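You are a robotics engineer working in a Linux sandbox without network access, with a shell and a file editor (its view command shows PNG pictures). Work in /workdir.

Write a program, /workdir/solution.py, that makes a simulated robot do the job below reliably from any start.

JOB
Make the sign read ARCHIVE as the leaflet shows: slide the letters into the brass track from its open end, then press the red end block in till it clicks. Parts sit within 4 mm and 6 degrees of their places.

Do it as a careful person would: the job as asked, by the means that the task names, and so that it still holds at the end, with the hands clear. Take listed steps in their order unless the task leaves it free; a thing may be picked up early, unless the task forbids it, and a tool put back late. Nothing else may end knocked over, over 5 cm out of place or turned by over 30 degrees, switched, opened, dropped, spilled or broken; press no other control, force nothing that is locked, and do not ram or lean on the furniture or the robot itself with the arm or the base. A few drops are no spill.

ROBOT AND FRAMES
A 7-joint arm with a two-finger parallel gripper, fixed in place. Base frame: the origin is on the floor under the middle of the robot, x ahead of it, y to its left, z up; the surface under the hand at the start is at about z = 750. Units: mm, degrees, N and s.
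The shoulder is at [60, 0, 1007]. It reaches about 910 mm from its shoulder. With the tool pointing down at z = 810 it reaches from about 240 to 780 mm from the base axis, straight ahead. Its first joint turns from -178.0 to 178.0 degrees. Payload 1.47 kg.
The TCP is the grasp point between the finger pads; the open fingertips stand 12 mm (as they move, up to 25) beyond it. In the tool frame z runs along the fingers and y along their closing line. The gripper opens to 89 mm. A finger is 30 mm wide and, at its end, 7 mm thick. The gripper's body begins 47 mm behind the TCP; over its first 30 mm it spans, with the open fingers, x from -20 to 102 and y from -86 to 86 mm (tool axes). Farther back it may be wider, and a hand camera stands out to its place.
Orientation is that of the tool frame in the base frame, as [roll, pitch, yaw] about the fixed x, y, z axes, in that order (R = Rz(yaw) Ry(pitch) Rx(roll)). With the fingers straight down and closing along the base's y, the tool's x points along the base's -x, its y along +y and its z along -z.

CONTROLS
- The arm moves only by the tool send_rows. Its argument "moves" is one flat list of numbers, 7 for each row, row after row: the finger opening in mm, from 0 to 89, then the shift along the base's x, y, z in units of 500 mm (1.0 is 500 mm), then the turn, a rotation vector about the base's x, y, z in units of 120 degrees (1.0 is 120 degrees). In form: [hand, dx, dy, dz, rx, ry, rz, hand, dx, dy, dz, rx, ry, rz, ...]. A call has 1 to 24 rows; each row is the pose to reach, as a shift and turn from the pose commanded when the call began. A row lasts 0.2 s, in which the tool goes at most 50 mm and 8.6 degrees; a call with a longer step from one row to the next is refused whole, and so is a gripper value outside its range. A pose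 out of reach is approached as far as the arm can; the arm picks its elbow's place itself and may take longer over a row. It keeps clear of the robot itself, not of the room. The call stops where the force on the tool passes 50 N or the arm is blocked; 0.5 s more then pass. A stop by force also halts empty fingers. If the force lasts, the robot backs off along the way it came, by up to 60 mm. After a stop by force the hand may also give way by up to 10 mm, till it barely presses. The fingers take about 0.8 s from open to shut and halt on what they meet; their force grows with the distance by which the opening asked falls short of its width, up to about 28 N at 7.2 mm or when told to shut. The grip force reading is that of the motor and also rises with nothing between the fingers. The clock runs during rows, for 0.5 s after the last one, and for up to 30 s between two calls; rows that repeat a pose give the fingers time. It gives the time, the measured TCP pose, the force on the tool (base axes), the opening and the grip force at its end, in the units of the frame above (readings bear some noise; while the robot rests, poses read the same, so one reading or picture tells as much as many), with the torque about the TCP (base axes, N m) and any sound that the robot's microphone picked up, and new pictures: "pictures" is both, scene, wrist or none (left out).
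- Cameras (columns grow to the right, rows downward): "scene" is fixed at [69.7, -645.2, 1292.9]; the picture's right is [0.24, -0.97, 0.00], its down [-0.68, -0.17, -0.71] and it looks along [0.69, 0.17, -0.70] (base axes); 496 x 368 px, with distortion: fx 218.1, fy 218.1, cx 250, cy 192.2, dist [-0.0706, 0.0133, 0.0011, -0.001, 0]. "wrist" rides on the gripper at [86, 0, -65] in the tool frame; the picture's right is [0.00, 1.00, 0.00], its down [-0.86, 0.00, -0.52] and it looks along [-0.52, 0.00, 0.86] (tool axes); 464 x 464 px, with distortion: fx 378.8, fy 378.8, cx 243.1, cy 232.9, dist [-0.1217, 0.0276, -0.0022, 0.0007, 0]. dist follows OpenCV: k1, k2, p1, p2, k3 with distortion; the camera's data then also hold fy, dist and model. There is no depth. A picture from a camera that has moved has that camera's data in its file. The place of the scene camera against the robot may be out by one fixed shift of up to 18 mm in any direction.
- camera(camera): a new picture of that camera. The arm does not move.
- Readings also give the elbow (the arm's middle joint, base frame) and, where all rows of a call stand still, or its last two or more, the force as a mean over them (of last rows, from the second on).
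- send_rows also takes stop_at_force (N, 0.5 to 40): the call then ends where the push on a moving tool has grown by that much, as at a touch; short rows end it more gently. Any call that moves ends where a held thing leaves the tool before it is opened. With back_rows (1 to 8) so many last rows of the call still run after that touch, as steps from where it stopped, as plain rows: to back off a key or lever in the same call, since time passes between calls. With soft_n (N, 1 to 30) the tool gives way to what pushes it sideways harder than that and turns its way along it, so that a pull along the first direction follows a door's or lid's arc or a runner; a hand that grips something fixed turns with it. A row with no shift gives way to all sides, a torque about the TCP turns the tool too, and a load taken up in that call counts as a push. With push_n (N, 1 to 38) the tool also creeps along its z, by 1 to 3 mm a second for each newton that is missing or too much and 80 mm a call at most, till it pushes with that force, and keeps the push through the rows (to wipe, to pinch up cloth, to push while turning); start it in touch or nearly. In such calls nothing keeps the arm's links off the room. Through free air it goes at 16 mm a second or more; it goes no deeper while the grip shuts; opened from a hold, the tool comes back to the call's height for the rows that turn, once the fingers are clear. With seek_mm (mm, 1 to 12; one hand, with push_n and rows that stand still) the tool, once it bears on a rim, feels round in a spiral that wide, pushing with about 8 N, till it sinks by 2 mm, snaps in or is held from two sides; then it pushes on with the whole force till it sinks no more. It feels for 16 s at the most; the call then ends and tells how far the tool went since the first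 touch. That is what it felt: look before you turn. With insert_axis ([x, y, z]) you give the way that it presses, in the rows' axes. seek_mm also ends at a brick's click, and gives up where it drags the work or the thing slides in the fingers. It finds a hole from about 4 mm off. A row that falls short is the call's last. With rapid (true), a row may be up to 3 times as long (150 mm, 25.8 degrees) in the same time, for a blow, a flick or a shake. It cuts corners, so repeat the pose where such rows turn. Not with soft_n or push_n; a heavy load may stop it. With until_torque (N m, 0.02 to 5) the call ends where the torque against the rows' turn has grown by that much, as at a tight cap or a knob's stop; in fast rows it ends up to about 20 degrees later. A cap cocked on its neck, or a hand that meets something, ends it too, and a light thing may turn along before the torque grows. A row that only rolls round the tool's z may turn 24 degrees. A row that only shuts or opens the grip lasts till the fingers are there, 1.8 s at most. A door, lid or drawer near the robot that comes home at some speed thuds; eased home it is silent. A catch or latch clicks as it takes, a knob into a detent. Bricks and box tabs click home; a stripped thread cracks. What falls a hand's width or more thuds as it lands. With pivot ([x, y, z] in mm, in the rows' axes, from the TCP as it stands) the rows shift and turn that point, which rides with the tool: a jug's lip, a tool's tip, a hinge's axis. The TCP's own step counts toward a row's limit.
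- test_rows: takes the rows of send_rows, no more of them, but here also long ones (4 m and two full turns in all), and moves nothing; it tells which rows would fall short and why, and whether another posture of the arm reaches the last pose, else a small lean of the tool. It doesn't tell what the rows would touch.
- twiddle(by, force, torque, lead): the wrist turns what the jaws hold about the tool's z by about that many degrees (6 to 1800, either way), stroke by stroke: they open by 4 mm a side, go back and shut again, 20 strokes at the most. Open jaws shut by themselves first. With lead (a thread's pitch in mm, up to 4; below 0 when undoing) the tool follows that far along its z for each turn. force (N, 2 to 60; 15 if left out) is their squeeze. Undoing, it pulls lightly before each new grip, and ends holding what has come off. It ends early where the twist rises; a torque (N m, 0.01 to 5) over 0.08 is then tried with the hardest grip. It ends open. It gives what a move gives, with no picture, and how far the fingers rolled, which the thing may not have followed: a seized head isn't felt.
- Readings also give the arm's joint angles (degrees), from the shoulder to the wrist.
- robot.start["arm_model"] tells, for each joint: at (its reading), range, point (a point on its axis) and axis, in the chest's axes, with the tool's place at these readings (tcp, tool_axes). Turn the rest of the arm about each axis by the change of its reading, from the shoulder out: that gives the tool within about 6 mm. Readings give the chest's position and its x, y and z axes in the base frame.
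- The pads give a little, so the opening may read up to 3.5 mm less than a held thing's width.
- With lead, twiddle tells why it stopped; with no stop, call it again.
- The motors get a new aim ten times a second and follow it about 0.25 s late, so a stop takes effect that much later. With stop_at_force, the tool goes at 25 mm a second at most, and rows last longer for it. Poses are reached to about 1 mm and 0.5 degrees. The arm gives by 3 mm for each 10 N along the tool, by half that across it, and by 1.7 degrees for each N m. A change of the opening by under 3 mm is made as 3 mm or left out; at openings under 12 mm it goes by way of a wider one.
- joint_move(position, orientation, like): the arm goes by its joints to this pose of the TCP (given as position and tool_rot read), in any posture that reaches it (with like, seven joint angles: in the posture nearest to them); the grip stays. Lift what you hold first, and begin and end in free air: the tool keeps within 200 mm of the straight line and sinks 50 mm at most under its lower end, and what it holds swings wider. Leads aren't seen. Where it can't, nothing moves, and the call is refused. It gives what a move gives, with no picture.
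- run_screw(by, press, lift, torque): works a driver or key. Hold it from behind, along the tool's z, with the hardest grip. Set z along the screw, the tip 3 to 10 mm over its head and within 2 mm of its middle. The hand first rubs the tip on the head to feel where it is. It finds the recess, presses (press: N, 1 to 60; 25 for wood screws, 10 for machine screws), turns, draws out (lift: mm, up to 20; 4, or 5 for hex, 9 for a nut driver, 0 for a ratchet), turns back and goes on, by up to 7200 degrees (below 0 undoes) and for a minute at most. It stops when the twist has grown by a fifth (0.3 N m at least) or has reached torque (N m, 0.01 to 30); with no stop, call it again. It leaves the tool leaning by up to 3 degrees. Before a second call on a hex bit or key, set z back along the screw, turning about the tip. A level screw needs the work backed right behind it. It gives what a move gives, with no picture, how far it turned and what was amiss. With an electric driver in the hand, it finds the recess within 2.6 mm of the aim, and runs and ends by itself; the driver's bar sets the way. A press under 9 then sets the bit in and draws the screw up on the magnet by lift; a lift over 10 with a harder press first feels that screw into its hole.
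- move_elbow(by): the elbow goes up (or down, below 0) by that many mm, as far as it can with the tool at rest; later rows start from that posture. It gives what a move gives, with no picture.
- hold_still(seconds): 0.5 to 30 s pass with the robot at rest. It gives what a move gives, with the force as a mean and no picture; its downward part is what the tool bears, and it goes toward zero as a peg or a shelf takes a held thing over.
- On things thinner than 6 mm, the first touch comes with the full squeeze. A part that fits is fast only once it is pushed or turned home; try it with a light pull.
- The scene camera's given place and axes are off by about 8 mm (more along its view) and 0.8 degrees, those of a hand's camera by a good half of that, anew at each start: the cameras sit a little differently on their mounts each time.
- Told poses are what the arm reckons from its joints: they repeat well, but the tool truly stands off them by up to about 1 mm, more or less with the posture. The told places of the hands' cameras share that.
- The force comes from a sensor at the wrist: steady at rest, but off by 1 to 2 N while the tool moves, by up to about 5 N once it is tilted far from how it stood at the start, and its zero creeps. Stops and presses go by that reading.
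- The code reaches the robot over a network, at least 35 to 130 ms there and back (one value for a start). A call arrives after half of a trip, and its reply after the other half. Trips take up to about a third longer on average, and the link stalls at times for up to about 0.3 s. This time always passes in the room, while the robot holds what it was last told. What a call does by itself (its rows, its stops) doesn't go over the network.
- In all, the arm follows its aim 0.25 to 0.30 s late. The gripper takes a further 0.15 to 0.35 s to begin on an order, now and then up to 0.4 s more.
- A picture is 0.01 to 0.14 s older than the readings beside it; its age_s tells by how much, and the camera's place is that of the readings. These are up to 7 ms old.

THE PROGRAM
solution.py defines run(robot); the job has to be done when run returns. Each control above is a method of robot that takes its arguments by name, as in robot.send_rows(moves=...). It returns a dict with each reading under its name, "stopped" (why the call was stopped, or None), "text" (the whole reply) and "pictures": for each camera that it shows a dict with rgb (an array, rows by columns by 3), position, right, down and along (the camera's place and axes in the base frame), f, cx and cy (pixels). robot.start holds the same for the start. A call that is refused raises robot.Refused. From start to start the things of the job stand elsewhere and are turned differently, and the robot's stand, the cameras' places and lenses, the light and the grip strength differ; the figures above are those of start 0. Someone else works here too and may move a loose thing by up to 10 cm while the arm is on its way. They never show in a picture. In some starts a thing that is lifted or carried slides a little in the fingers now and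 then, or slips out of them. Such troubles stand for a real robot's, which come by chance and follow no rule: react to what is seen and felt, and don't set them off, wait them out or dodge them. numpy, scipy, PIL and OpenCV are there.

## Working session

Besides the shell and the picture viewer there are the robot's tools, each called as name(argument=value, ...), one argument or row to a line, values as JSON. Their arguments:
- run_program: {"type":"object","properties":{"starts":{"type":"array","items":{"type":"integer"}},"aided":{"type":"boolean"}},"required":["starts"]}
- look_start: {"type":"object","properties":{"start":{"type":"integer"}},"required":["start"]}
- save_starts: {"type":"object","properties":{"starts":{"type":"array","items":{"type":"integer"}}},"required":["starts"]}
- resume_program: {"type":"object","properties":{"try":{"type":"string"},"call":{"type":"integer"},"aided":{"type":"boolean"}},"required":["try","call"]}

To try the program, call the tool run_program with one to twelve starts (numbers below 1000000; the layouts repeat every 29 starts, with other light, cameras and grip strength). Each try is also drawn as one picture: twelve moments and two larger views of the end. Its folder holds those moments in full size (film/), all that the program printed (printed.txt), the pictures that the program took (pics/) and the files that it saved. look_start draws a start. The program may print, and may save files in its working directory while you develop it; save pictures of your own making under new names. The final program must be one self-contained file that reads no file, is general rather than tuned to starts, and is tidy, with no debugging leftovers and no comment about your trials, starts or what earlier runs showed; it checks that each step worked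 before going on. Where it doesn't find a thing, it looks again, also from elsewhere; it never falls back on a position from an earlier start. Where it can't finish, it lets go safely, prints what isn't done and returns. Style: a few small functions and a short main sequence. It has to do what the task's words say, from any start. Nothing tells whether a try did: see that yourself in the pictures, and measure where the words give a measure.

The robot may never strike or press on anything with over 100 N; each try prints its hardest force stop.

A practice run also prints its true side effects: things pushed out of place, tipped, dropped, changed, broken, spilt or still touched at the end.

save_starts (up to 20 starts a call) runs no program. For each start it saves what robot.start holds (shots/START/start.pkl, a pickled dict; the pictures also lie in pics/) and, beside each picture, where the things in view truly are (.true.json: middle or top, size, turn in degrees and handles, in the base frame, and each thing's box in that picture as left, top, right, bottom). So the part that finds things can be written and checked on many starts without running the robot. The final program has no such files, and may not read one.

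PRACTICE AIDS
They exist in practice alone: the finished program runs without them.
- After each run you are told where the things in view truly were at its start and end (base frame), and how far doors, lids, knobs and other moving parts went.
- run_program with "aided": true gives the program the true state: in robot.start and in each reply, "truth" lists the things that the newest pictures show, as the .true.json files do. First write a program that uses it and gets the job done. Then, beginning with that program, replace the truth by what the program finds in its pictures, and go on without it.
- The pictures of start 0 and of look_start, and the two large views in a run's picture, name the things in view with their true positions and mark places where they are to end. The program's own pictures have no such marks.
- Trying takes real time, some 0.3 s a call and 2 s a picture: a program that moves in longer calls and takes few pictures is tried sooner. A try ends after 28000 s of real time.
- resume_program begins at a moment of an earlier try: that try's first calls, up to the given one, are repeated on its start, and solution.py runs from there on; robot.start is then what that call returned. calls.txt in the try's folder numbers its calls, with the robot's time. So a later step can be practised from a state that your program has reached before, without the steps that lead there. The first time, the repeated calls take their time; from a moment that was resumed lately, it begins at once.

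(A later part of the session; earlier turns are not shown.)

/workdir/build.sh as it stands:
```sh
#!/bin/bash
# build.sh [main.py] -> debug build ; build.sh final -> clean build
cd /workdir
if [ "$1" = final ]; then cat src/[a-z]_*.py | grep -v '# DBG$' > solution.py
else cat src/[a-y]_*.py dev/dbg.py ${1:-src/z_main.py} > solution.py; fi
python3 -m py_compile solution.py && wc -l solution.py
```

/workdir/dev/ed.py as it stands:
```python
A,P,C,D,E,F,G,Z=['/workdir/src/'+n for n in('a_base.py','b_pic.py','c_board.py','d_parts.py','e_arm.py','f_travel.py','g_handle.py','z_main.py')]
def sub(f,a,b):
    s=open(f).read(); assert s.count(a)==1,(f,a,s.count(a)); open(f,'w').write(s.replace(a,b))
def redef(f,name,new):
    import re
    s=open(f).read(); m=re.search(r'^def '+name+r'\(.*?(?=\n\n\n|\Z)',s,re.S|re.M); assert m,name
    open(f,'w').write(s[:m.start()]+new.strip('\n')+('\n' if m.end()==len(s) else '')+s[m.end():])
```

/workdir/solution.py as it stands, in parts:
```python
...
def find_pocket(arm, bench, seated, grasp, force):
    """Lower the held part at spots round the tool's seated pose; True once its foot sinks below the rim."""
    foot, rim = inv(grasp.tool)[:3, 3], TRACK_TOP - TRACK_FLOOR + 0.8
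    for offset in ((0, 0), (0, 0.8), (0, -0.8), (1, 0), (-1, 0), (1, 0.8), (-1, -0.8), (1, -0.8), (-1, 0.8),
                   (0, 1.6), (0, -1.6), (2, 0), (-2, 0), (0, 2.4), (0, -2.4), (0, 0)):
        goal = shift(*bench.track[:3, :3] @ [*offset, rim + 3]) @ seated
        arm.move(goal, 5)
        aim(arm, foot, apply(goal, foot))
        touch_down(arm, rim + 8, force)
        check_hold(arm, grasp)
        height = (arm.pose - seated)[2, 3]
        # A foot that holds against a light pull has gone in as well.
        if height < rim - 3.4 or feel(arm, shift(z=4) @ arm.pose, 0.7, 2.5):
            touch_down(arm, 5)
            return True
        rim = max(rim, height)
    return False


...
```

```bash
cd /workdir; cat > /tmp/e11.py <<'E'
exec(open('/workdir/dev/ed.py').read())
sub(G,"                   (2, 0), (-2, 0), (0, 1.6), (0, -1.6), (0, 0)):","                   (0, 1.6), (0, -1.6), (2, 0), (-2, 0), (0, 2.4), (0, -2.4), (0, 0)):")
E
python3 /tmp/e11.py; ./build.sh final; python3 -m pyflakes solution.py 2>&1 | head; grep -n "DBG\|dbg\|log(\|dump(\|open(\|truth\|time\." solution.py; grep -n "#" solution.py | grep -v "# ----"; awk 'length>125{print FILENAME": "FNR": "length}' solution.py; python3 - <<'E'
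import ast,re
s=open('solution.py').read(); t=ast.parse(s)
names=[n.name for n in ast.walk(t) if isinstance(n,(ast.FunctionDef,ast.ClassDef))]+[x.id for n in t.body if isinstance(n,ast.Assign) for x in ast.walk(n.targets[0]) if isinstance(x,ast.Name)]+[a.asname or a.name for n in t.body if isinstance(n,(ast.Import,ast.ImportFrom)) for a in n.names]
print('unused',[n for n in names if len(re.findall(r'\b'+n+r'\b',s))<2])
import builtins
bound=set(names)|set(dir(builtins))|{n.id for n in ast.walk(t) if isinstance(n,ast.Name) and isinstance(n.ctx,ast.Store)}|{n.arg for n in ast.walk(t) if isinstance(n,ast.arg)}
print('unbound',{n.id for n in ast.walk(t) if isinstance(n,ast.Name)}-bound)
print(sorted(((n.end_lineno-n.lineno+1,n.name) for n in ast.walk(t) if isinstance(n,ast.FunctionDef)),reverse=True)[:6])
E
sed -n '/^def rough_options/,/^def pocket_pose/p' solution.py
```

```text
1612 solution.py
python3.13: No module named pyflakes
355:        total += weight * np.log(sample(picture.smooth, picture.project(grid))[..., :2].min(2) + 20)
583:    red, green, blue = np.moveaxis(np.log(picture.smooth + 8), -1, 0)
254:        # Edge direction as a doubled angle; the length goes toward 1 on a distinct edge.
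1047:        # A spare that stands upright well away from its place has been put there by someone else.
1419:        # A foot that holds against a light pull has gone in as well.
solution.py: 538: 127
solution.py: 955: 126
unused ['run']
unbound {'trouble'}
[(27, 'locate_board'), (27, 'calibrate'), (26, 'pick_up'), (23, 'plan_grasp'), (23, 'advance'), (21, 'see_hold')]
def rough_options(part):
    """Grasps across the part's outline from any side, good only for moving it as it lies, and their costs."""
    rest, options = grounded(part, part.pose), []
    outline = apply(rest, part.edges(1)[0])
    for yaw in range(0, 360, 10):
        across = apply(turn(z=-yaw), outline)[:, 1]
        span = np.ptp(across)
        middle = turn(z=yaw) @ shift(y=across.min() + span / 2)
        pad = (-15, -99, -15), (15, 99, fingertip(span))
        touched = [outline[abs(across - end) < 2] for end in (across.min(), across.max())]
        for lean, aside, higher in product(range(-63, 64, 9), range(-15, 16, 5), (0, 3)):
            tips = max(outline[:, 2].max() - 22, 3 + 15 * abs(np.sin(np.radians(lean)))) + higher
            tool = middle @ shift(aside, 0, tips) @ turn(y=lean) @ DOWN @ shift(z=-fingertip(span))
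            bite = min(-box_distance(apply(inv(tool), points), pad).min() for points in (*touched, outline.mean(0)))
            if bite > -3.5:
                cost = 205 + 2.5 * span + 0.02 * lean ** 2 + abs(aside) + 2 * max(6 - bite, 0) ** 2
                options.append((cost, Grasp(inv(rest) @ tool, span, rest, rough=True)))
    return options


def plan_grasp(arm, bench, part, margin):
    """The best grasp within reach that is free by this margin and the opening to come in with, or None."""
    options, best = sorted(grasp_options(part) + rough_options(part), key=lambda o: o[0]), (np.inf, None, None)
    while options and options[0][0] < best[0]:
        batch, options = options[:200], options[200:]
        tools = part.pose @ np.array([grasp.tool for _, grasp in batch])
        usable = reachable(arm, bench, tools, tools @ shift(z=-STANDOFF))
        for (cost, grasp), tool in compress(zip(batch, tools), usable):
            cost += arm.misgiving(tool)
            if (cost >= best[0] or clearance(tool, grasp.span, bench, part)[0] < margin + 0.5
                    or not can_descend(arm, bench, tool @ shift(z=-STANDOFF), tool)):
                continue
            if grasp.fits_pocket and part.name in bench.spares:
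                cost += 100 * (not can_put(arm, bench, part, grasp, bench.spares[part.name]))
            elif grasp.fits_pocket and part.name:
                cost += 100 * (pocket_pose(arm, bench, part, grasp) is None)
            way_in = [tool @ shift(z=-back) for back in (0, 12, 25, STANDOFF)]
            for spare, extra in ((22, 0), (14, 8), (8, 30), (5, 120)):
                room = clearance(shift(z=2) @ way_in, grasp.span + spare, bench, part).min()
                total = cost + extra + 12 * max(3.8 - room, 0)
                if room > margin and total < best[0]:
                    best = total, grasp, grasp.span + spare
    return best[1] and best[1:]


def free_pulls(arm, bench, part):
    """The free ways to drag the part over its surface that open up a grasp, the best first."""
    outline = apply(shift(z=3) @ part.pose, part.edges()[0])
    costs, grasps = map(np.array, zip(*((cost, grasp.tool) for cost, grasp in rough_options(part)[::9])))

    def gain(pull):
        tools = shift(*pull) @ part.pose @ grasps
        usable = reachable(arm, bench, tools) & (clearance(tools, 48, bench, part) > 1.5)
        return usable @ np.exp(-costs / 100)

    pulls = [length * turn(z=yaw)[:3, 0] for length in (30, 60) for yaw in range(0, 360, 15)]
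    pulls = [pull for pull in pulls if gaps(outline + np.linspace(pull / 10, pull, 10)[:, None], bench, part).min() > -1]
    gains = np.array([gain(pull) for pull in pulls])
    return [pulls[index] for index in np.argsort(-gains) if gains[index] > 0]


def plan_drag(arm, bench, part):
    """Where the shut fingers start, how far they sink and how they pull, or None.

    The lower edge of their tips goes behind the part, or else behind the step of its foot.
    """
    hands = np.array([turn(z=yaw) @ turn(y=lean) @ DOWN @ shift(15, 0, -fingertip(0))
                      for lean, yaw in product(range(20, 61, 5), range(0, 360, 10))])
    hands = hands[reachable(arm, bench, shift(*part.centre) @ hands)]
    heights = apply(part.pose, part.edges()[0])[:, 2]
    for pull in free_pulls(arm, bench, part) if len(hands) else []:
        edges = [(part.centre - back * pull / norm(pull), heights.min() + 3.5, 0) for back in range(15, 56, 5)]
        if pull @ part.pose[:3, 2] < -0.45 * norm(pull):
            edges.append((part.centre + 6 * part.pose[:3, 2], heights.max() + 3, 8))
        for spot, height, sink in edges:
            starts = shift(*spot[:2], height) @ hands
            for start in starts[clearance(starts, 0, bench) > 2]:
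                way = [shift(*share * pull[:2], -0.8 * sink) @ start for share in np.linspace(0, 1, 5)]
                way = [shift(z=40) @ start, shift(z=20) @ start, *way, shift(z=45) @ way[-1]]
                if not arm.misgiving(start) and clearance(way, 0, bench, part).min() > 1 and can_descend(arm, bench, *way):
                    return start, sink, pull
    return None


def drag(arm, bench, start, sink, pull):
    arm.tried.append(start)
    travel(arm, bench, over(arm, bench, start))
    arm.set_grip(0)
    approach(arm, shift(z=40) @ start)
    approach(arm, start, 4)
    if sink and touch_down(arm, sink + 4):
        arm.move(shift(z=-4) @ arm.pose, 1)
    arm.move(shift(*pull) @ arm.pose, 3, stop_at_force=12)
    arm.move(shift(z=45) @ arm.pose, 10)


def make_do(arm, bench, part):
    """Drag a part that is hemmed in into the open; failing that, a grasp that may brush what is near."""
    way_out = plan_drag(arm, bench, part)
    if way_out:
        drag(arm, bench, *way_out)
        raise Trouble("the part had to be dragged into the open")
    tight = plan_grasp(arm, bench, part, -1.5) or plan_grasp(arm, bench, part, -4)
    if not tight:
        raise Trouble("the part can be neither gripped nor dragged")
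    return tight


def pocket_pose(arm, bench, part, grasp):
```

```bash
cd /workdir; ls; wc -l solution.py; awk 'length>120 {print FILENAME": "FNR": "length}' solution.py; grep -n "def drag" -A25 src/g_handle.py
```

```text
__pycache__
build.sh
dev
pics
runs
shots
solution.py
src
start0
tab.py
1612 solution.py
solution.py: 515: 123
solution.py: 532: 122
solution.py: 538: 127
solution.py: 590: 122
solution.py: 696: 121
solution.py: 955: 126
solution.py: 1044: 124
solution.py: 1099: 122
solution.py: 1194: 121
solution.py: 1217: 123
solution.py: 1358: 125
solution.py: 1362: 125
solution.py: 1514: 125
158:def drag(arm, bench, start, sink, pull):
159-    log("DRAG", sink, pull @ bench.board[:3, :3], start[:3, 2] @ bench.board[:3, :3])  # DBG
160-    arm.tried.append(start)
161-    travel(arm, bench, over(arm, bench, start))
162-    arm.set_grip(0)
163-    approach(arm, shift(z=40) @ start)
164-    approach(arm, start, 4)
165-    if sink and touch_down(arm, sink + 4):
166-        arm.move(shift(z=-4) @ arm.pose, 1)
167-    arm.move(shift(*pull) @ arm.pose, 3, stop_at_force=12)
168-    arm.move(shift(z=45) @ arm.pose, 10)
169-
170-
171-def make_do(arm, bench, part):
172-    """Drag a part that is hemmed in into the open; failing that, a grasp that may brush what is near."""
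173-    way_out = plan_drag(arm, bench, part)
174-    if way_out:
175-        drag(arm, bench, *way_out)
176-        raise Trouble("the part had to be dragged into the open")
177-    tight = plan_grasp(arm, bench, part, -1.5) or plan_grasp(arm, bench, part, -4)
178-    if not tight:
179-        raise Trouble("the part can be neither gripped nor dragged")
180-    return tight
181-
182-
183-def pocket_pose(arm, bench, part, grasp):
```

```bash
cd /workdir; sed -n 1,560p solution.py
```

```text
"""Set the word ARCHIVE in the brass track of a letter sign and lock it with the end block.

Units are mm, degrees and N. A pose is a 4 x 4 matrix. A part's frame has its origin under the
middle of its foot, x along its width, z up, and its letter on the -y face. The frames of the board
and of the track lie under the middle of the green mat and of the plinth, at floor level, with x
toward the track's open end and y toward the leaflet.
"""
import re
from dataclasses import dataclass, field, replace
from functools import lru_cache
from itertools import compress, cycle, permutations, product

import cv2
import numpy as np
from scipy.ndimage import maximum_filter
from scipy.spatial.transform import Rotation

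WORD, SPARES = "ARCHIVE", ("N", "F")
BLOCK = "end block"
WIDTH = {"A": 29, "R": 26, "C": 27, "H": 28, "I": 15, "V": 30, "E": 24, "N": 31, "F": 22, BLOCK: 32}

DESK, BOARD_TOP, MAT_TOP, PLINTH_TOP, TRACK_FLOOR, TRACK_TOP = 750, 762, 762.6, 783, 785, 791
FOLDER_TOP, LEAFLET_WIDTH = 767, 420
CLOSED_END, POCKET_START, POCKET_END = -106.5, 74.3, 107.5
BOARD = ((-275, -58, DESK), (275, 162, BOARD_TOP))
BOARD_RIM = ((-275, 154, BOARD_TOP), (275, 162, 778))
PLINTH = ((-114.5, -30, MAT_TOP), (114.5, 30, PLINTH_TOP))
RAIL = ((-110.5, -12.5, PLINTH_TOP), (110.7, 12.5, TRACK_TOP))
END_STOP = ((-110.5, -12.5, TRACK_TOP), (CLOSED_END, 12.5, 807))
SIGN = (PLINTH, RAIL, END_STOP)
FINGER_ROOM = ((-110, -32, 779), (165, 32, 900))


class Trouble(Exception):
    """A step did not work out."""


# ---------------------------------------------------------------- geometry

def shift(x=0.0, y=0.0, z=0.0):
    pose = np.eye(4)
    pose[:3, 3] = x, y, z
    return pose


def turn(x=0.0, y=0.0, z=0.0):
    """The pose that turns by this rotation vector."""
    pose = np.eye(4)
    pose[:3, :3] = cv2.Rodrigues(np.radians([x, y, z]))[0]
    return pose


def nudge(step):
    return shift(*step[:3]) @ turn(*step[3:6])


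inv = np.linalg.inv
norm = np.linalg.norm
DOWN = turn(y=180)


def apply(pose, points):
    return np.asarray(points) @ pose[:3, :3].T + pose[:3, 3]


def apply_all(poses, points):
    return points @ poses[:, :3, :3].transpose(0, 2, 1) + poses[:, None, :3, 3]


def rotvec(pose):
    return Rotation.from_matrix(pose[:3, :3]).as_rotvec(degrees=True)


def apart(a, b):
    return norm(a[:3, 3] - b[:3, 3])


def bearing(vector):
    return np.degrees(np.arctan2(vector[1], vector[0]))


def corners(box):
    return np.array(list(product(*zip(*box))), float)


def grown(box, by):
    return np.subtract(box[0], by), np.add(box[1], by)


def box_distance(points, box):
    """Distance of points from a box, negative inside it."""
    out = np.maximum(np.subtract(box[0], points), np.subtract(points, box[1]))
    return norm(np.maximum(out, 0), axis=-1) + np.minimum(out.max(-1), 0)


def hidden(points, eye, boxes):
    """Which points have one of the boxes between them and the eye."""
    ray = eye - points + 1e-7
    blocked = np.zeros(ray.shape[:-1], bool)
    for low, high in boxes:
        a, b = (low - points) / ray, (high - points) / ray
        enter, leave = np.minimum(a, b).max(-1), np.maximum(a, b).min(-1)
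        blocked |= (leave > np.maximum(enter, 0) + 1e-4) & (enter < 1)
    return blocked


def part_boxes(width, block):
    if block:
        return ((-16, -8.9, 0), (16, 8.9, 8.2)), ((-12.5, -5.5, 8.2), (12.5, 5.5, 24))
    half = width / 2
    return ((-half, -9, 0), (half, 9, 4)), ((-half, -6, 4), (half, 6, 40))


@lru_cache(None)
def creases(boxes, spacing):
    """Points along the edges of a body made of boxes, and the edges' directions."""
    points, directions = [], []
    for box, axis in product(boxes, range(3)):
        along, side, up = np.roll(np.eye(3), -axis, 0)
        length = box[1][axis] - box[0][axis]
        count = max(1, round(length / spacing))
        for corner in corners(box)[corners(box)[:, axis] == box[0][axis]]:
            edge = corner + np.outer((np.arange(count) + 0.5) * length / count, along)
            filled = sum(np.any([box_distance(edge + a * side + b * up, c) < 0 for c in boxes], 0)
                         for a, b in product((-0.1, 0.1), repeat=2))
            points += list(edge[filled % 2 == 1])
            directions += [along] * int((filled % 2).sum())
    return np.array(points), np.array(directions)


@dataclass(eq=False)
class Part:
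    """A letter tile or the end block; a tile has no name until its letter has been read."""
    pose: np.ndarray
    width: float
    name: str = None
    fit: float = 0.0
    evidence: float = 0.0

    @property
    def boxes(self):
        return part_boxes(self.width, self.name == BLOCK)

    @property
    def height(self):
        return self.boxes[1][1][2]

    @property
    def centre(self):
        return apply(self.pose, [0, 0, self.height / 2])

    @property
    def upright(self):
        return self.pose[2, 2] > 0.95

    def is_at(self, pose):
        return apart(self.pose, pose) < 30 and norm(rotvec(inv(pose) @ self.pose)) < 22

    def edges(self, spacing=2.5):
        nominal = round(self.width)
        points, directions = creases(part_boxes(nominal, self.name == BLOCK), spacing)
        return points * [self.width / nominal, 1, 1], directions


@dataclass
class Bench:
    """What is known of the desk. `spares` holds the first poses of the tiles that the word does not use."""
    board: np.ndarray
    track: np.ndarray
    loose: list = field(default_factory=list)
    placed: list = field(default_factory=list)
    clutter: list = field(default_factory=list)
    leaflet: float = 0.0
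    spares: dict = field(default_factory=dict)
    upset: set = field(default_factory=set)

    def slot(self, name):
        """The part as it is to sit in the finished sign."""
        if name == BLOCK:
            return self.in_pocket(name)
        x = CLOSED_END + sum(WIDTH[letter] for letter in WORD[:WORD.index(name)]) + WIDTH[name] / 2
        return Part(self.track @ shift(x, 0, TRACK_FLOOR), WIDTH[name], name)

    def in_pocket(self, name):
        return Part(self.track @ shift((POCKET_START + POCKET_END) / 2, 0, TRACK_FLOOR), WIDTH[name], name)

    def in_track(self, part):
        """Whether the part stands in the track, the right way round."""
        local = inv(self.track) @ part.pose
        x, y, z = local[:3, 3]
        square = abs(local[0, 0]) > 0.98 if part.name == BLOCK else np.diag(local).min() > 0.992
        return part.upright and square and CLOSED_END < x < POCKET_END and abs(y) < 2.5 and z < TRACK_FLOOR + 3.5

    def fixtures(self):
        """Bodies, as (pose, boxes), that a part may rest on."""
        return [(self.board, (BOARD, BOARD_RIM)), (self.track, SIGN), *self.clutter]

    def parts(self):
        return self.loose + [self.slot(name) for name in self.placed]

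    def bodies(self, but=None):
        """All bodies on the desk, less the part that is at `but`."""
        return self.fixtures() + [(part.pose, part.boxes) for part in self.parts()
                                  if but is None or norm(part.centre - but.centre) > 10]

    def vacant(self, spot):
        """Whether no known part is at this spot, seen from above."""
        column = np.linspace([*spot[:2], DESK], [*spot[:2], DESK + 80], 17)
        return all(box_distance(apply(inv(part.pose), column), part.boxes[1]).min() > 4 for part in self.parts())

    def headroom(self, points):
        """How far points keep from the leaflet's slope behind the board and from the back of the desk."""
        x, y, z = np.moveaxis(apply(inv(self.board), points), -1, 0)
        beside = np.minimum.reduce([abs(x - self.leaflet) - LEAFLET_WIDTH / 2 - 4, 300 - y, x + 360])
        return np.maximum(0.89 * (BOARD[1][1] + 11 - y) + 0.45 * (z - DESK), beside)

    def ground(self, points):
        """The height of the surface under these points."""
        level = np.full(np.shape(points)[:-1], float(DESK))
        for pose, boxes in self.fixtures():
            flat = apply(inv(pose), points)[..., :2]
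            for low, high in boxes[:2]:
                level = np.maximum(level, high[2] * (box_distance(flat, (low[:2], high[:2])) < 0))
        return level


# ---------------------------------------------------------------- pictures

def fingertip(opening):
    """How far the fingertips stand beyond the TCP."""
    return np.interp(opening, (0, 12, 30, 45, 60, 75, 89), (24.4, 25, 24.9, 23.5, 21.1, 17.1, 12.2))


def finger_boxes(opening):
    inner, tip = opening / 2, fingertip(opening)
    right = [((-15, inner, tip - 14), (15, inner + 8, tip)), ((-15, inner, tip - 32), (15, inner + 13, tip - 14)),
             ((-16, inner, tip - 50), (16, inner + 30, tip - 32)), ((-18, inner, -60), (18, inner + 46, tip - 50))]
    return right + [((x0, -y1, z0), (x1, -y0, z1)) for (x0, y0, z0), (x1, y1, z1) in right]


class Picture:
    """A picture of the wrist camera. `mount` is the correction to the camera's told place."""

    def __init__(self, shot, tool, opening, mount):
        self.rgb, self.tool, self.mount = np.asarray(shot["rgb"]), tool, mount
        self.told = shift(*shot["position"])
        self.told[:3, :3] = np.array([shot["right"], shot["down"], shot["along"]]).T
        self.focal = np.array([shot["f"], shot.get("fy", shot["f"])])
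        self.middle = np.array([shot["cx"], shot["cy"]])
        self.distortion = shot.get("dist", np.zeros(5))
        self.smooth = cv2.GaussianBlur(self.rgb.astype(np.float32), (0, 0), 0.9)
        self.clear = self._clear_of_fingers(opening)
        slope = (cv2.Sobel(self.smooth, -1, 1, 0) + 1j * cv2.Sobel(self.smooth, -1, 0, 1)) / 8
        # Edge direction as a doubled angle; the length goes toward 1 on a distinct edge.
        self.grain = -(slope ** 2).sum(2) / ((abs(slope) ** 2).sum(2) + 16) * self.clear

    def _clear_of_fingers(self, opening):
        clear = np.zeros(self.rgb.shape[:2], np.uint8)
        clear[3:-3, 3:-3] = 1
        for box in finger_boxes(opening):
            outline = self.project(apply(self.tool, corners(grown(box, 1))))
            cv2.fillConvexPoly(clear, cv2.convexHull(outline.astype(np.int32)), 0)
        return clear

    @property
    def eye(self):
        return (self.told @ self.mount)[:3, 3]

    def project(self, points):
        seen = apply(inv(self.told @ self.mount), points)
        flat = seen[..., :2] / np.maximum(seen[..., 2:], 1)
        x, y = np.moveaxis(flat, -1, 0)
        k1, k2, p1, p2, k3 = self.distortion
        r = np.minimum(x * x + y * y, 1.5)
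        skew = np.stack([2 * p1 * x * y + p2 * (r + 2 * x * x), p1 * (r + 2 * y * y) + 2 * p2 * x * y], -1)
        bent = flat * (1 + r * (k1 + r * (k2 + r * k3)))[..., None] + skew * (r < 1.5)[..., None]
        return np.clip(bent * self.focal + self.middle, -5000, 5000)

    def tangents(self, points, directions):
        """Where edge points are seen, and the edges' directions there, in pixels per mm."""
        pixels = self.project(points)
        return pixels, (self.project(points + directions) - pixels) @ [1, 1j]

    def alignment(self, pixels, tangent):
        """1 where a distinct edge runs along the tangent, -1 where one runs across it."""
        grain = sample(self.grain.view(np.float32).reshape(*self.clear.shape, 2), pixels) @ [1, 1j]
        return (grain * tangent.conj() ** 2).real / (abs(tangent) ** 2 + 1e-9)

    def shows(self, points, bodies=()):
        """Which points are in the picture and behind neither the fingers nor these bodies."""
        shown = sample(self.clear, self.project(points), cv2.INTER_NEAREST) > 0
        for pose, boxes in bodies:
            back = inv(pose)
            shown &= ~hidden(apply(back, points), apply(back, self.eye), boxes)
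        return shown

    def find_edges(self, points, directions, reach, brighter=None):
        """The picture's edges within `reach` pixels of a model's: their places, normals and weights.

        With `brighter`, only edges count where the red channel rises in these directions.
        """
        pixels, tangent = self.tangents(points, directions)
        normals = np.stack([tangent.imag, -tangent.real], 1) / (abs(tangent)[:, None] + 1e-9)
        steps = np.arange(-reach - 1.5, reach + 1.6, 0.5)
        probes = pixels[:, None] + steps[:, None] * normals[:, None]
        profile = sample(self.smooth, probes, cv2.INTER_CUBIC)
        slope = (profile[:, 4:] - profile[:, :-4]) / 2
        if brighter is None:
            slope = norm(slope, axis=2)
        else:
            slope = slope[..., 0] * np.sign(((self.project(points + brighter) - pixels) * normals).sum(1))[:, None]
        before, here, after, steps = slope[:, :-2], slope[:, 1:-1], slope[:, 2:], steps[3:-3]
        merit = (here >= before) * (here > after) * np.sqrt(np.maximum(here - 1.5, 0)) * np.exp(-(steps / reach) ** 2)
        best = np.arange(len(pixels)), merit.argmax(1)
        between = 0.25 * (before - after)[best] / np.minimum((before - 2 * here + after)[best], -1e-6)
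        found = pixels + (steps[best[1]] + np.clip(between, -0.25, 0.25))[:, None] * normals
        return found, normals, np.maximum(self.alignment(found, tangent), 0) ** 2 * (merit[best] > 0)


def sample(image, pixels, how=cv2.INTER_LINEAR):
    pixels = np.asarray(pixels, np.float32)
    if not pixels.size:
        return np.zeros(pixels.shape[:-1] + image.shape[2:], image.dtype)
    rows = pixels.reshape(-1, pixels.shape[-2] if pixels.ndim > 1 else 1, 2)
    return cv2.remap(image, rows, None, how).reshape(pixels.shape[:-1] + image.shape[2:])


def robust_step(misfit, weights, scale, stiffness, drift=0.0):
    """The step that minimises a nearly linear misfit; springs pull `drift` + step toward zero."""
    springs = np.diag(np.square(stiffness, dtype=float))
    step = np.zeros(len(springs))
    error = misfit(step)
    slopes = np.stack([(misfit(probe) - error) / 0.01 for probe in 0.01 * np.eye(len(step))], 1)
    for _ in range(4):
        trust = slopes.T * weights / (1 + ((error + slopes @ step) / scale) ** 2)
        step = -np.linalg.solve(trust @ slopes + springs, trust @ error + springs @ (drift + 0 * step))
    return step


# ---------------------------------------------------------------- finding the board and the track

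def plan_grid(xs, ys, z):
    x, y = np.meshgrid(xs, ys)
    return np.stack([x, y, np.full(x.shape, float(z))], -1)


def locate_board(pictures):
    """The board's rough pose, from a plan view of the desk, and how well it matches (0 to 1)."""
    cell = 6
    axis = np.arange(-1100, 1101, cell)
    grid = plan_grid(axis, axis, BOARD_TOP)
    total, count = np.zeros(grid.shape[:2]), np.zeros(grid.shape[:2])
    for picture in pictures:
        weight = picture.shows(grid) * (300 / norm(grid - picture.eye, axis=2)) ** 2
        total += weight * np.log(sample(picture.smooth, picture.project(grid))[..., :2].min(2) + 20)
        count += weight
    seen = (count > 0).astype(np.float32)
    plan = (total / (count + 1e-9)).astype(np.float32)
    around = plan_grid(*[np.arange(-372, 373, cell)] * 2, 0)
    best = 0.0, None
    for yaw in range(0, 360, 3):
        x, y, _ = np.moveaxis(apply(turn(z=-yaw), around), -1, 0)
        window = np.float32((abs(x) < 315) & (y > -100) & (y < 150))
        wood = (abs(x) < 275) & (y > -58) & ((abs(x) > 130) | (abs(y) > 45))
        bright = window * wood
        n, b, p, pp, pb = (cv2.filter2D(image, -1, kernel, borderType=cv2.BORDER_CONSTANT) for image, kernel in
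                           ((seen, window), (seen, bright), (plan, window), (plan ** 2, window), (plan, bright)))
        n = np.maximum(n, 1)
        match = (pb - p * b / n) / np.sqrt(np.maximum((pp - p * p / n) * (b - b * b / n), 1e3))
        match *= np.minimum(1, n / window.sum() / 0.6)
        if match.max() > best[0]:
            best = match.max(), shift(*grid.reshape(-1, 3)[match.argmax(), :2]) @ turn(z=yaw)
    return best


def calibrate(pictures, board, mount):
    """Fit the board's pose and the camera's mount (changed in place) to the green mat's outline."""
    points, directions = creases((((-130, -45, MAT_TOP - 1), (130, 45, MAT_TOP)),), 4)
    points, directions = points[points[:, 2] == MAT_TOP], directions[points[:, 2] == MAT_TOP]
    outward = np.sign(points) * (1 - directions) * [1, 1, 0]
    for reach in (26, 18, 10, 5, 3):
        sign = [(board, [grown(box, (reach / 3 + 1, reach / 3 + 1, -0.2)) for box in SIGN])]
        matches = []
        for picture in pictures:
            shown = picture.shows(apply(board, points), sign)
            matches.append((picture, points[shown], *picture.find_edges(
                apply(board, points[shown]), directions[shown] @ board[:3, :3].T, reach,
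                outward[shown] @ board[:3, :3].T)))
        before = mount.copy()

        def misfit(step):
            mount[:] = before @ nudge(step)
            pose = board @ shift(*step[6:8]) @ turn(z=step[8])
            return np.concatenate([((picture.project(apply(pose, own)) - found) * normals).sum(1)
                                   for picture, own, found, normals, _ in matches])

        weights = np.concatenate([match[4] for match in matches])
        drift = np.r_[before[:3, 3], rotvec(before), 0, 0, 0]
        step = robust_step(misfit, weights, reach / 4, np.repeat([0.15, 2, 0.01], 3) * reach, drift)
        agreeing = (weights * (abs(misfit(step)) < 1.2)).sum() / max(len(weights), 300)
        board = board @ shift(*step[6:8]) @ turn(z=step[8])
    return board, agreeing


# ---------------------------------------------------------------- finding and reading the parts

RESTING = (0.2, 0.2, 1.5, 0.5, 0.5, 0.1, 50)
UNMOVED = (0.5, 0.5, 3, 3, 3, 1, 50)
LEVEL = (0.2, 0.2, 300, 300, 300, 1, 300)
IN_HAND = (1.5, 1, 1.5, 10, 1, 10, 50)

STROKES = {
    "A": [[(-1, -1), (0, 1), (1, -1)], [(-0.6, -0.4), (0.6, -0.4)]],
    "R": [[(-1, -1), (-1, 1), (0, 1), (0.5, 0.75), (0.5, 0.3), (0, 0), (-1, 0)], [(0, 0), (1, -1)]],
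    "C": [[(0.15 + 1.15 * np.cos(a), np.sin(a)) for a in np.radians(np.arange(45, 316, 22.5))]],
    "H": [[(-1, -1), (-1, 1)], [(1, -1), (1, 1)], [(-1, 0), (1, 0)]],
    "I": [[(0, -1), (0, 1)]],
    "V": [[(-1, 1), (0, -1), (1, 1)]],
    "E": [[(1, -1), (-1, -1), (-1, 1), (1, 1)], [(-1, 0), (0.9, 0)]],
    "N": [[(-1, -1), (-1, 1), (1, -1), (1, 1)]],
    "F": [[(-1, -1), (-1, 1), (1, 1)], [(-1, 0.1), (0.9, 0.1)]],
}
FACE_X, FACE_Z = np.meshgrid(np.arange(-15, 15.1, 0.5), np.arange(8, 38.1, 0.5))


@lru_cache(None)
def glyph(letter):
    ink = np.zeros((FACE_X.shape[0] * 4, FACE_X.shape[1] * 4), np.float32)
    for stroke in STROKES[letter]:
        line = (np.array(stroke) * [WIDTH[letter] / 2 - 6.3, 9.8] + 15.25) * 8
        cv2.polylines(ink, [line.round().astype(np.int32)], False, 1.0, 37)
    return cv2.GaussianBlur(cv2.resize(ink, FACE_X.shape[::-1], interpolation=cv2.INTER_AREA), (0, 0), 1.5)


def read_letter(tile, pictures, bodies):
    """Name the tile and turn its frame to put the letter in front, if a picture shows the letter."""
    readings = []
    on_tile = abs(FACE_X) < tile.width / 2 - 1.5
    for pose in (tile.pose, tile.pose @ turn(z=180)):
        face = apply(pose, np.stack([FACE_X, np.full(FACE_X.shape, -6.2), FACE_Z], -1))
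        ink, total = 0.0, 1e-9
        for picture in pictures:
            eye = apply(inv(pose), picture.eye) - [0, -6, 23]
            if -eye[1] > 0.25 * norm(eye) and picture.shows(face[on_tile][::7], bodies).mean() > 0.85:
                grey = sample(picture.smooth, picture.project(face)).mean(2)[on_tile]
                weight = (eye[1] / norm(eye) ** 2) ** 2
                ink, total = ink + weight * (1 - grey / np.percentile(grey, 85)), total + weight
        if np.std(ink / total) > 0.1:
            readings += [(np.corrcoef(ink, glyph(letter)[on_tile])[0, 1] - 0.04 * abs(WIDTH[letter] - tile.width),
                          letter, pose) for letter in STROKES]
    if readings:
        likeness, letter, pose = max(readings, key=lambda reading: reading[0])
        if likeness > 0.68:
            tile.name, tile.width, tile.pose = letter, WIDTH[letter], pose


def match_edges(thing, pictures, bodies, reach):
    """Per picture: the thing's visible edge points and directions, and the edges found near them."""
    points, directions = thing.edges()
    for picture in pictures:
        shown = picture.shows(apply(thing.pose, points), [(thing.pose, thing.boxes), *bodies])
        yield (picture, points[shown], directions[shown], *picture.find_edges(
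            apply(thing.pose, points[shown]), directions[shown] @ thing.pose[:3, :3].T, reach))


def edge_votes(thing, pictures, bodies):
    """For each of the thing's axes: how many visible edge points the pictures bear out, and of how many."""
    votes, counts = np.zeros(3), np.zeros(3)
    for picture, points, directions, found, normals, weights in match_edges(thing, pictures, bodies, 2):
        off = ((picture.project(apply(thing.pose, points)) - found) * normals).sum(1)
        votes += np.sqrt(weights) / (1 + (off * norm(picture.eye - thing.centre) / 400) ** 4) @ directions
        counts += directions.sum(0)
    return votes, counts


def refine(thing, pictures, bodies, stiffness, reaches=(4, 3, 2), frame=np.eye(4)):
    """The thing, fitted to the pictures' edges. Stiffness: along and about the frame's axes, and in width."""
    thing, drift = replace(thing), np.zeros(7)
    for reach in reaches:
        matches = list(match_edges(thing, pictures, bodies, reach))
        pivot = shift(*thing.centre - frame[:3, 3]) @ frame

        def misfit(step):
            pose, stretch = pivot @ nudge(step) @ inv(pivot) @ thing.pose, [1 + step[6] / thing.width, 1, 1]
            return np.concatenate([((picture.project(apply(pose, points * stretch)) - found) * normals).sum(1)
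                                   for picture, points, _, found, normals, _ in matches])

        step = robust_step(misfit, np.concatenate([match[-1] for match in matches]), reach / 3, stiffness, drift)
        drift += step
        thing.pose = pivot @ nudge(step) @ inv(pivot) @ thing.pose
        if not thing.name:
            thing.width = float(np.clip(thing.width + step[6], 14, 32))
    votes, counts = edge_votes(thing, pictures, bodies)
    thing.fit, thing.evidence = np.median(votes / (counts + 3)), (votes - 0.3 * counts).sum()
    return thing


def lying_poses(block):
    """How a part is turned when it lies on its side, and on its face."""
    return turn(y=102.5 if block else 90), turn(x=101 if block else 94.8)


def grounded(part, pose):
    """This pose of the part, shifted to rest on the origin."""
    lowest = min(apply(pose, corners(box))[:, 2].min() for box in part.boxes)
    return shift(*-apply(pose, [0, 0, part.height / 2])[:2], -lowest) @ pose


@lru_cache(None)
def resting_shapes(block, leaning):
    """The ways a part can rest, or else lean, on the origin, in groups that differ by their yaw alone."""
    side, face = lying_poses(block)
    rests, widths = zip((turn(), turn(x=180), side, face), (180, 180, 360, 360)), (15, 23.5, 27, 30)
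    if leaning:
        tilts = [turn(x=by) for by in (25, 42, 59, 76, 115, 133, 152)] + [turn(y=by) for by in (25, 45, 65, 118, 135, 155)]
        rests, widths = product(tilts + [turn(y=by) @ face for by in (-62, -42, -22, 22, 42, 62)], [360]), (15, 27)
    parts = [Part(turn(), WIDTH[BLOCK], BLOCK)] if block else [Part(turn(), width) for width in widths]
    return [(part, np.array([turn(z=yaw) @ grounded(part, rest) for yaw in range(0, span, 10)]))
            for part, (rest, span) in product(parts, rests)]


def guess_poses(spot, pictures, shapes):
    """For each way of resting near this spot of a surface, the best match, with its score."""
    offsets = plan_grid(*[np.arange(-12, 12.1, 2)] * 2, 0).reshape(-1, 3)
    guesses = []
    for part, poses in shapes:
        points, directions = part.edges(6)
        poses = shift(*spot) @ poses
        score = 0.0
        for picture in pictures:
            eyes = apply_all(inv(poses), picture.eye[None])
            pixels, tangent = picture.tangents(apply_all(poses, points), directions @ poses[:, :3, :3].transpose(0, 2, 1))
            length = abs(tangent) * ~hidden(points, eyes, part.boxes) * norm(picture.eye - spot)
            moves = picture.project(spot + [0, 0, 20] + offsets) - picture.project(spot + [0, 0, 20])
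            cell = [1, picture.grain.shape[1]]
            index = (pixels.round().astype(int) @ cell)[:, None] + (moves.round().astype(int) @ cell)[:, None]
            expected = (length * np.exp(-2j * np.angle(tangent))).astype(np.complex64)
            score += (picture.grain.take(index, mode="clip") @ expected[..., None])[..., 0].real - 0.2 * length.sum(1)[:, None]
        yaw, offset = np.unravel_index(np.argmax(score), score.shape)
        guesses.append((score.max(), Part(shift(*offsets[offset]) @ poses[yaw], part.width, part.name)))
    return guesses


def best_views(pictures, spot, most):
    """The nearest pictures that show all of what stands at this spot."""
    room = spot + corners(((-14, -14, 0), (14, 14, 38)))
    return sorted((p for p in pictures if p.shows(room).all()), key=lambda p: norm(p.eye - spot))[:most]


def paleness(tile, pictures):
    """Blue over red of the tile's bright parts: near 1 for ivory, less for wood and brass."""
    inside = (apply(tile.pose, tile.edges(6)[0]) + tile.centre) / 2
    red, _, blue = np.percentile(np.vstack([sample(p.smooth, p.project(inside)) for p in pictures]), 65, axis=0)
    return blue / (red + 1)


def best_fit(spot, pictures, bench, shapes):
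    """The one of these shapes, on any surface near the spot, that the pictures bear out best."""
    levels = set(bench.ground(spot + plan_grid((-12, 0, 12), (-12, 0, 12), 0)).ravel())
    guesses = [guess for level in levels for guess in guess_poses(np.r_[spot[:2], level], pictures[:5], shapes)]
```

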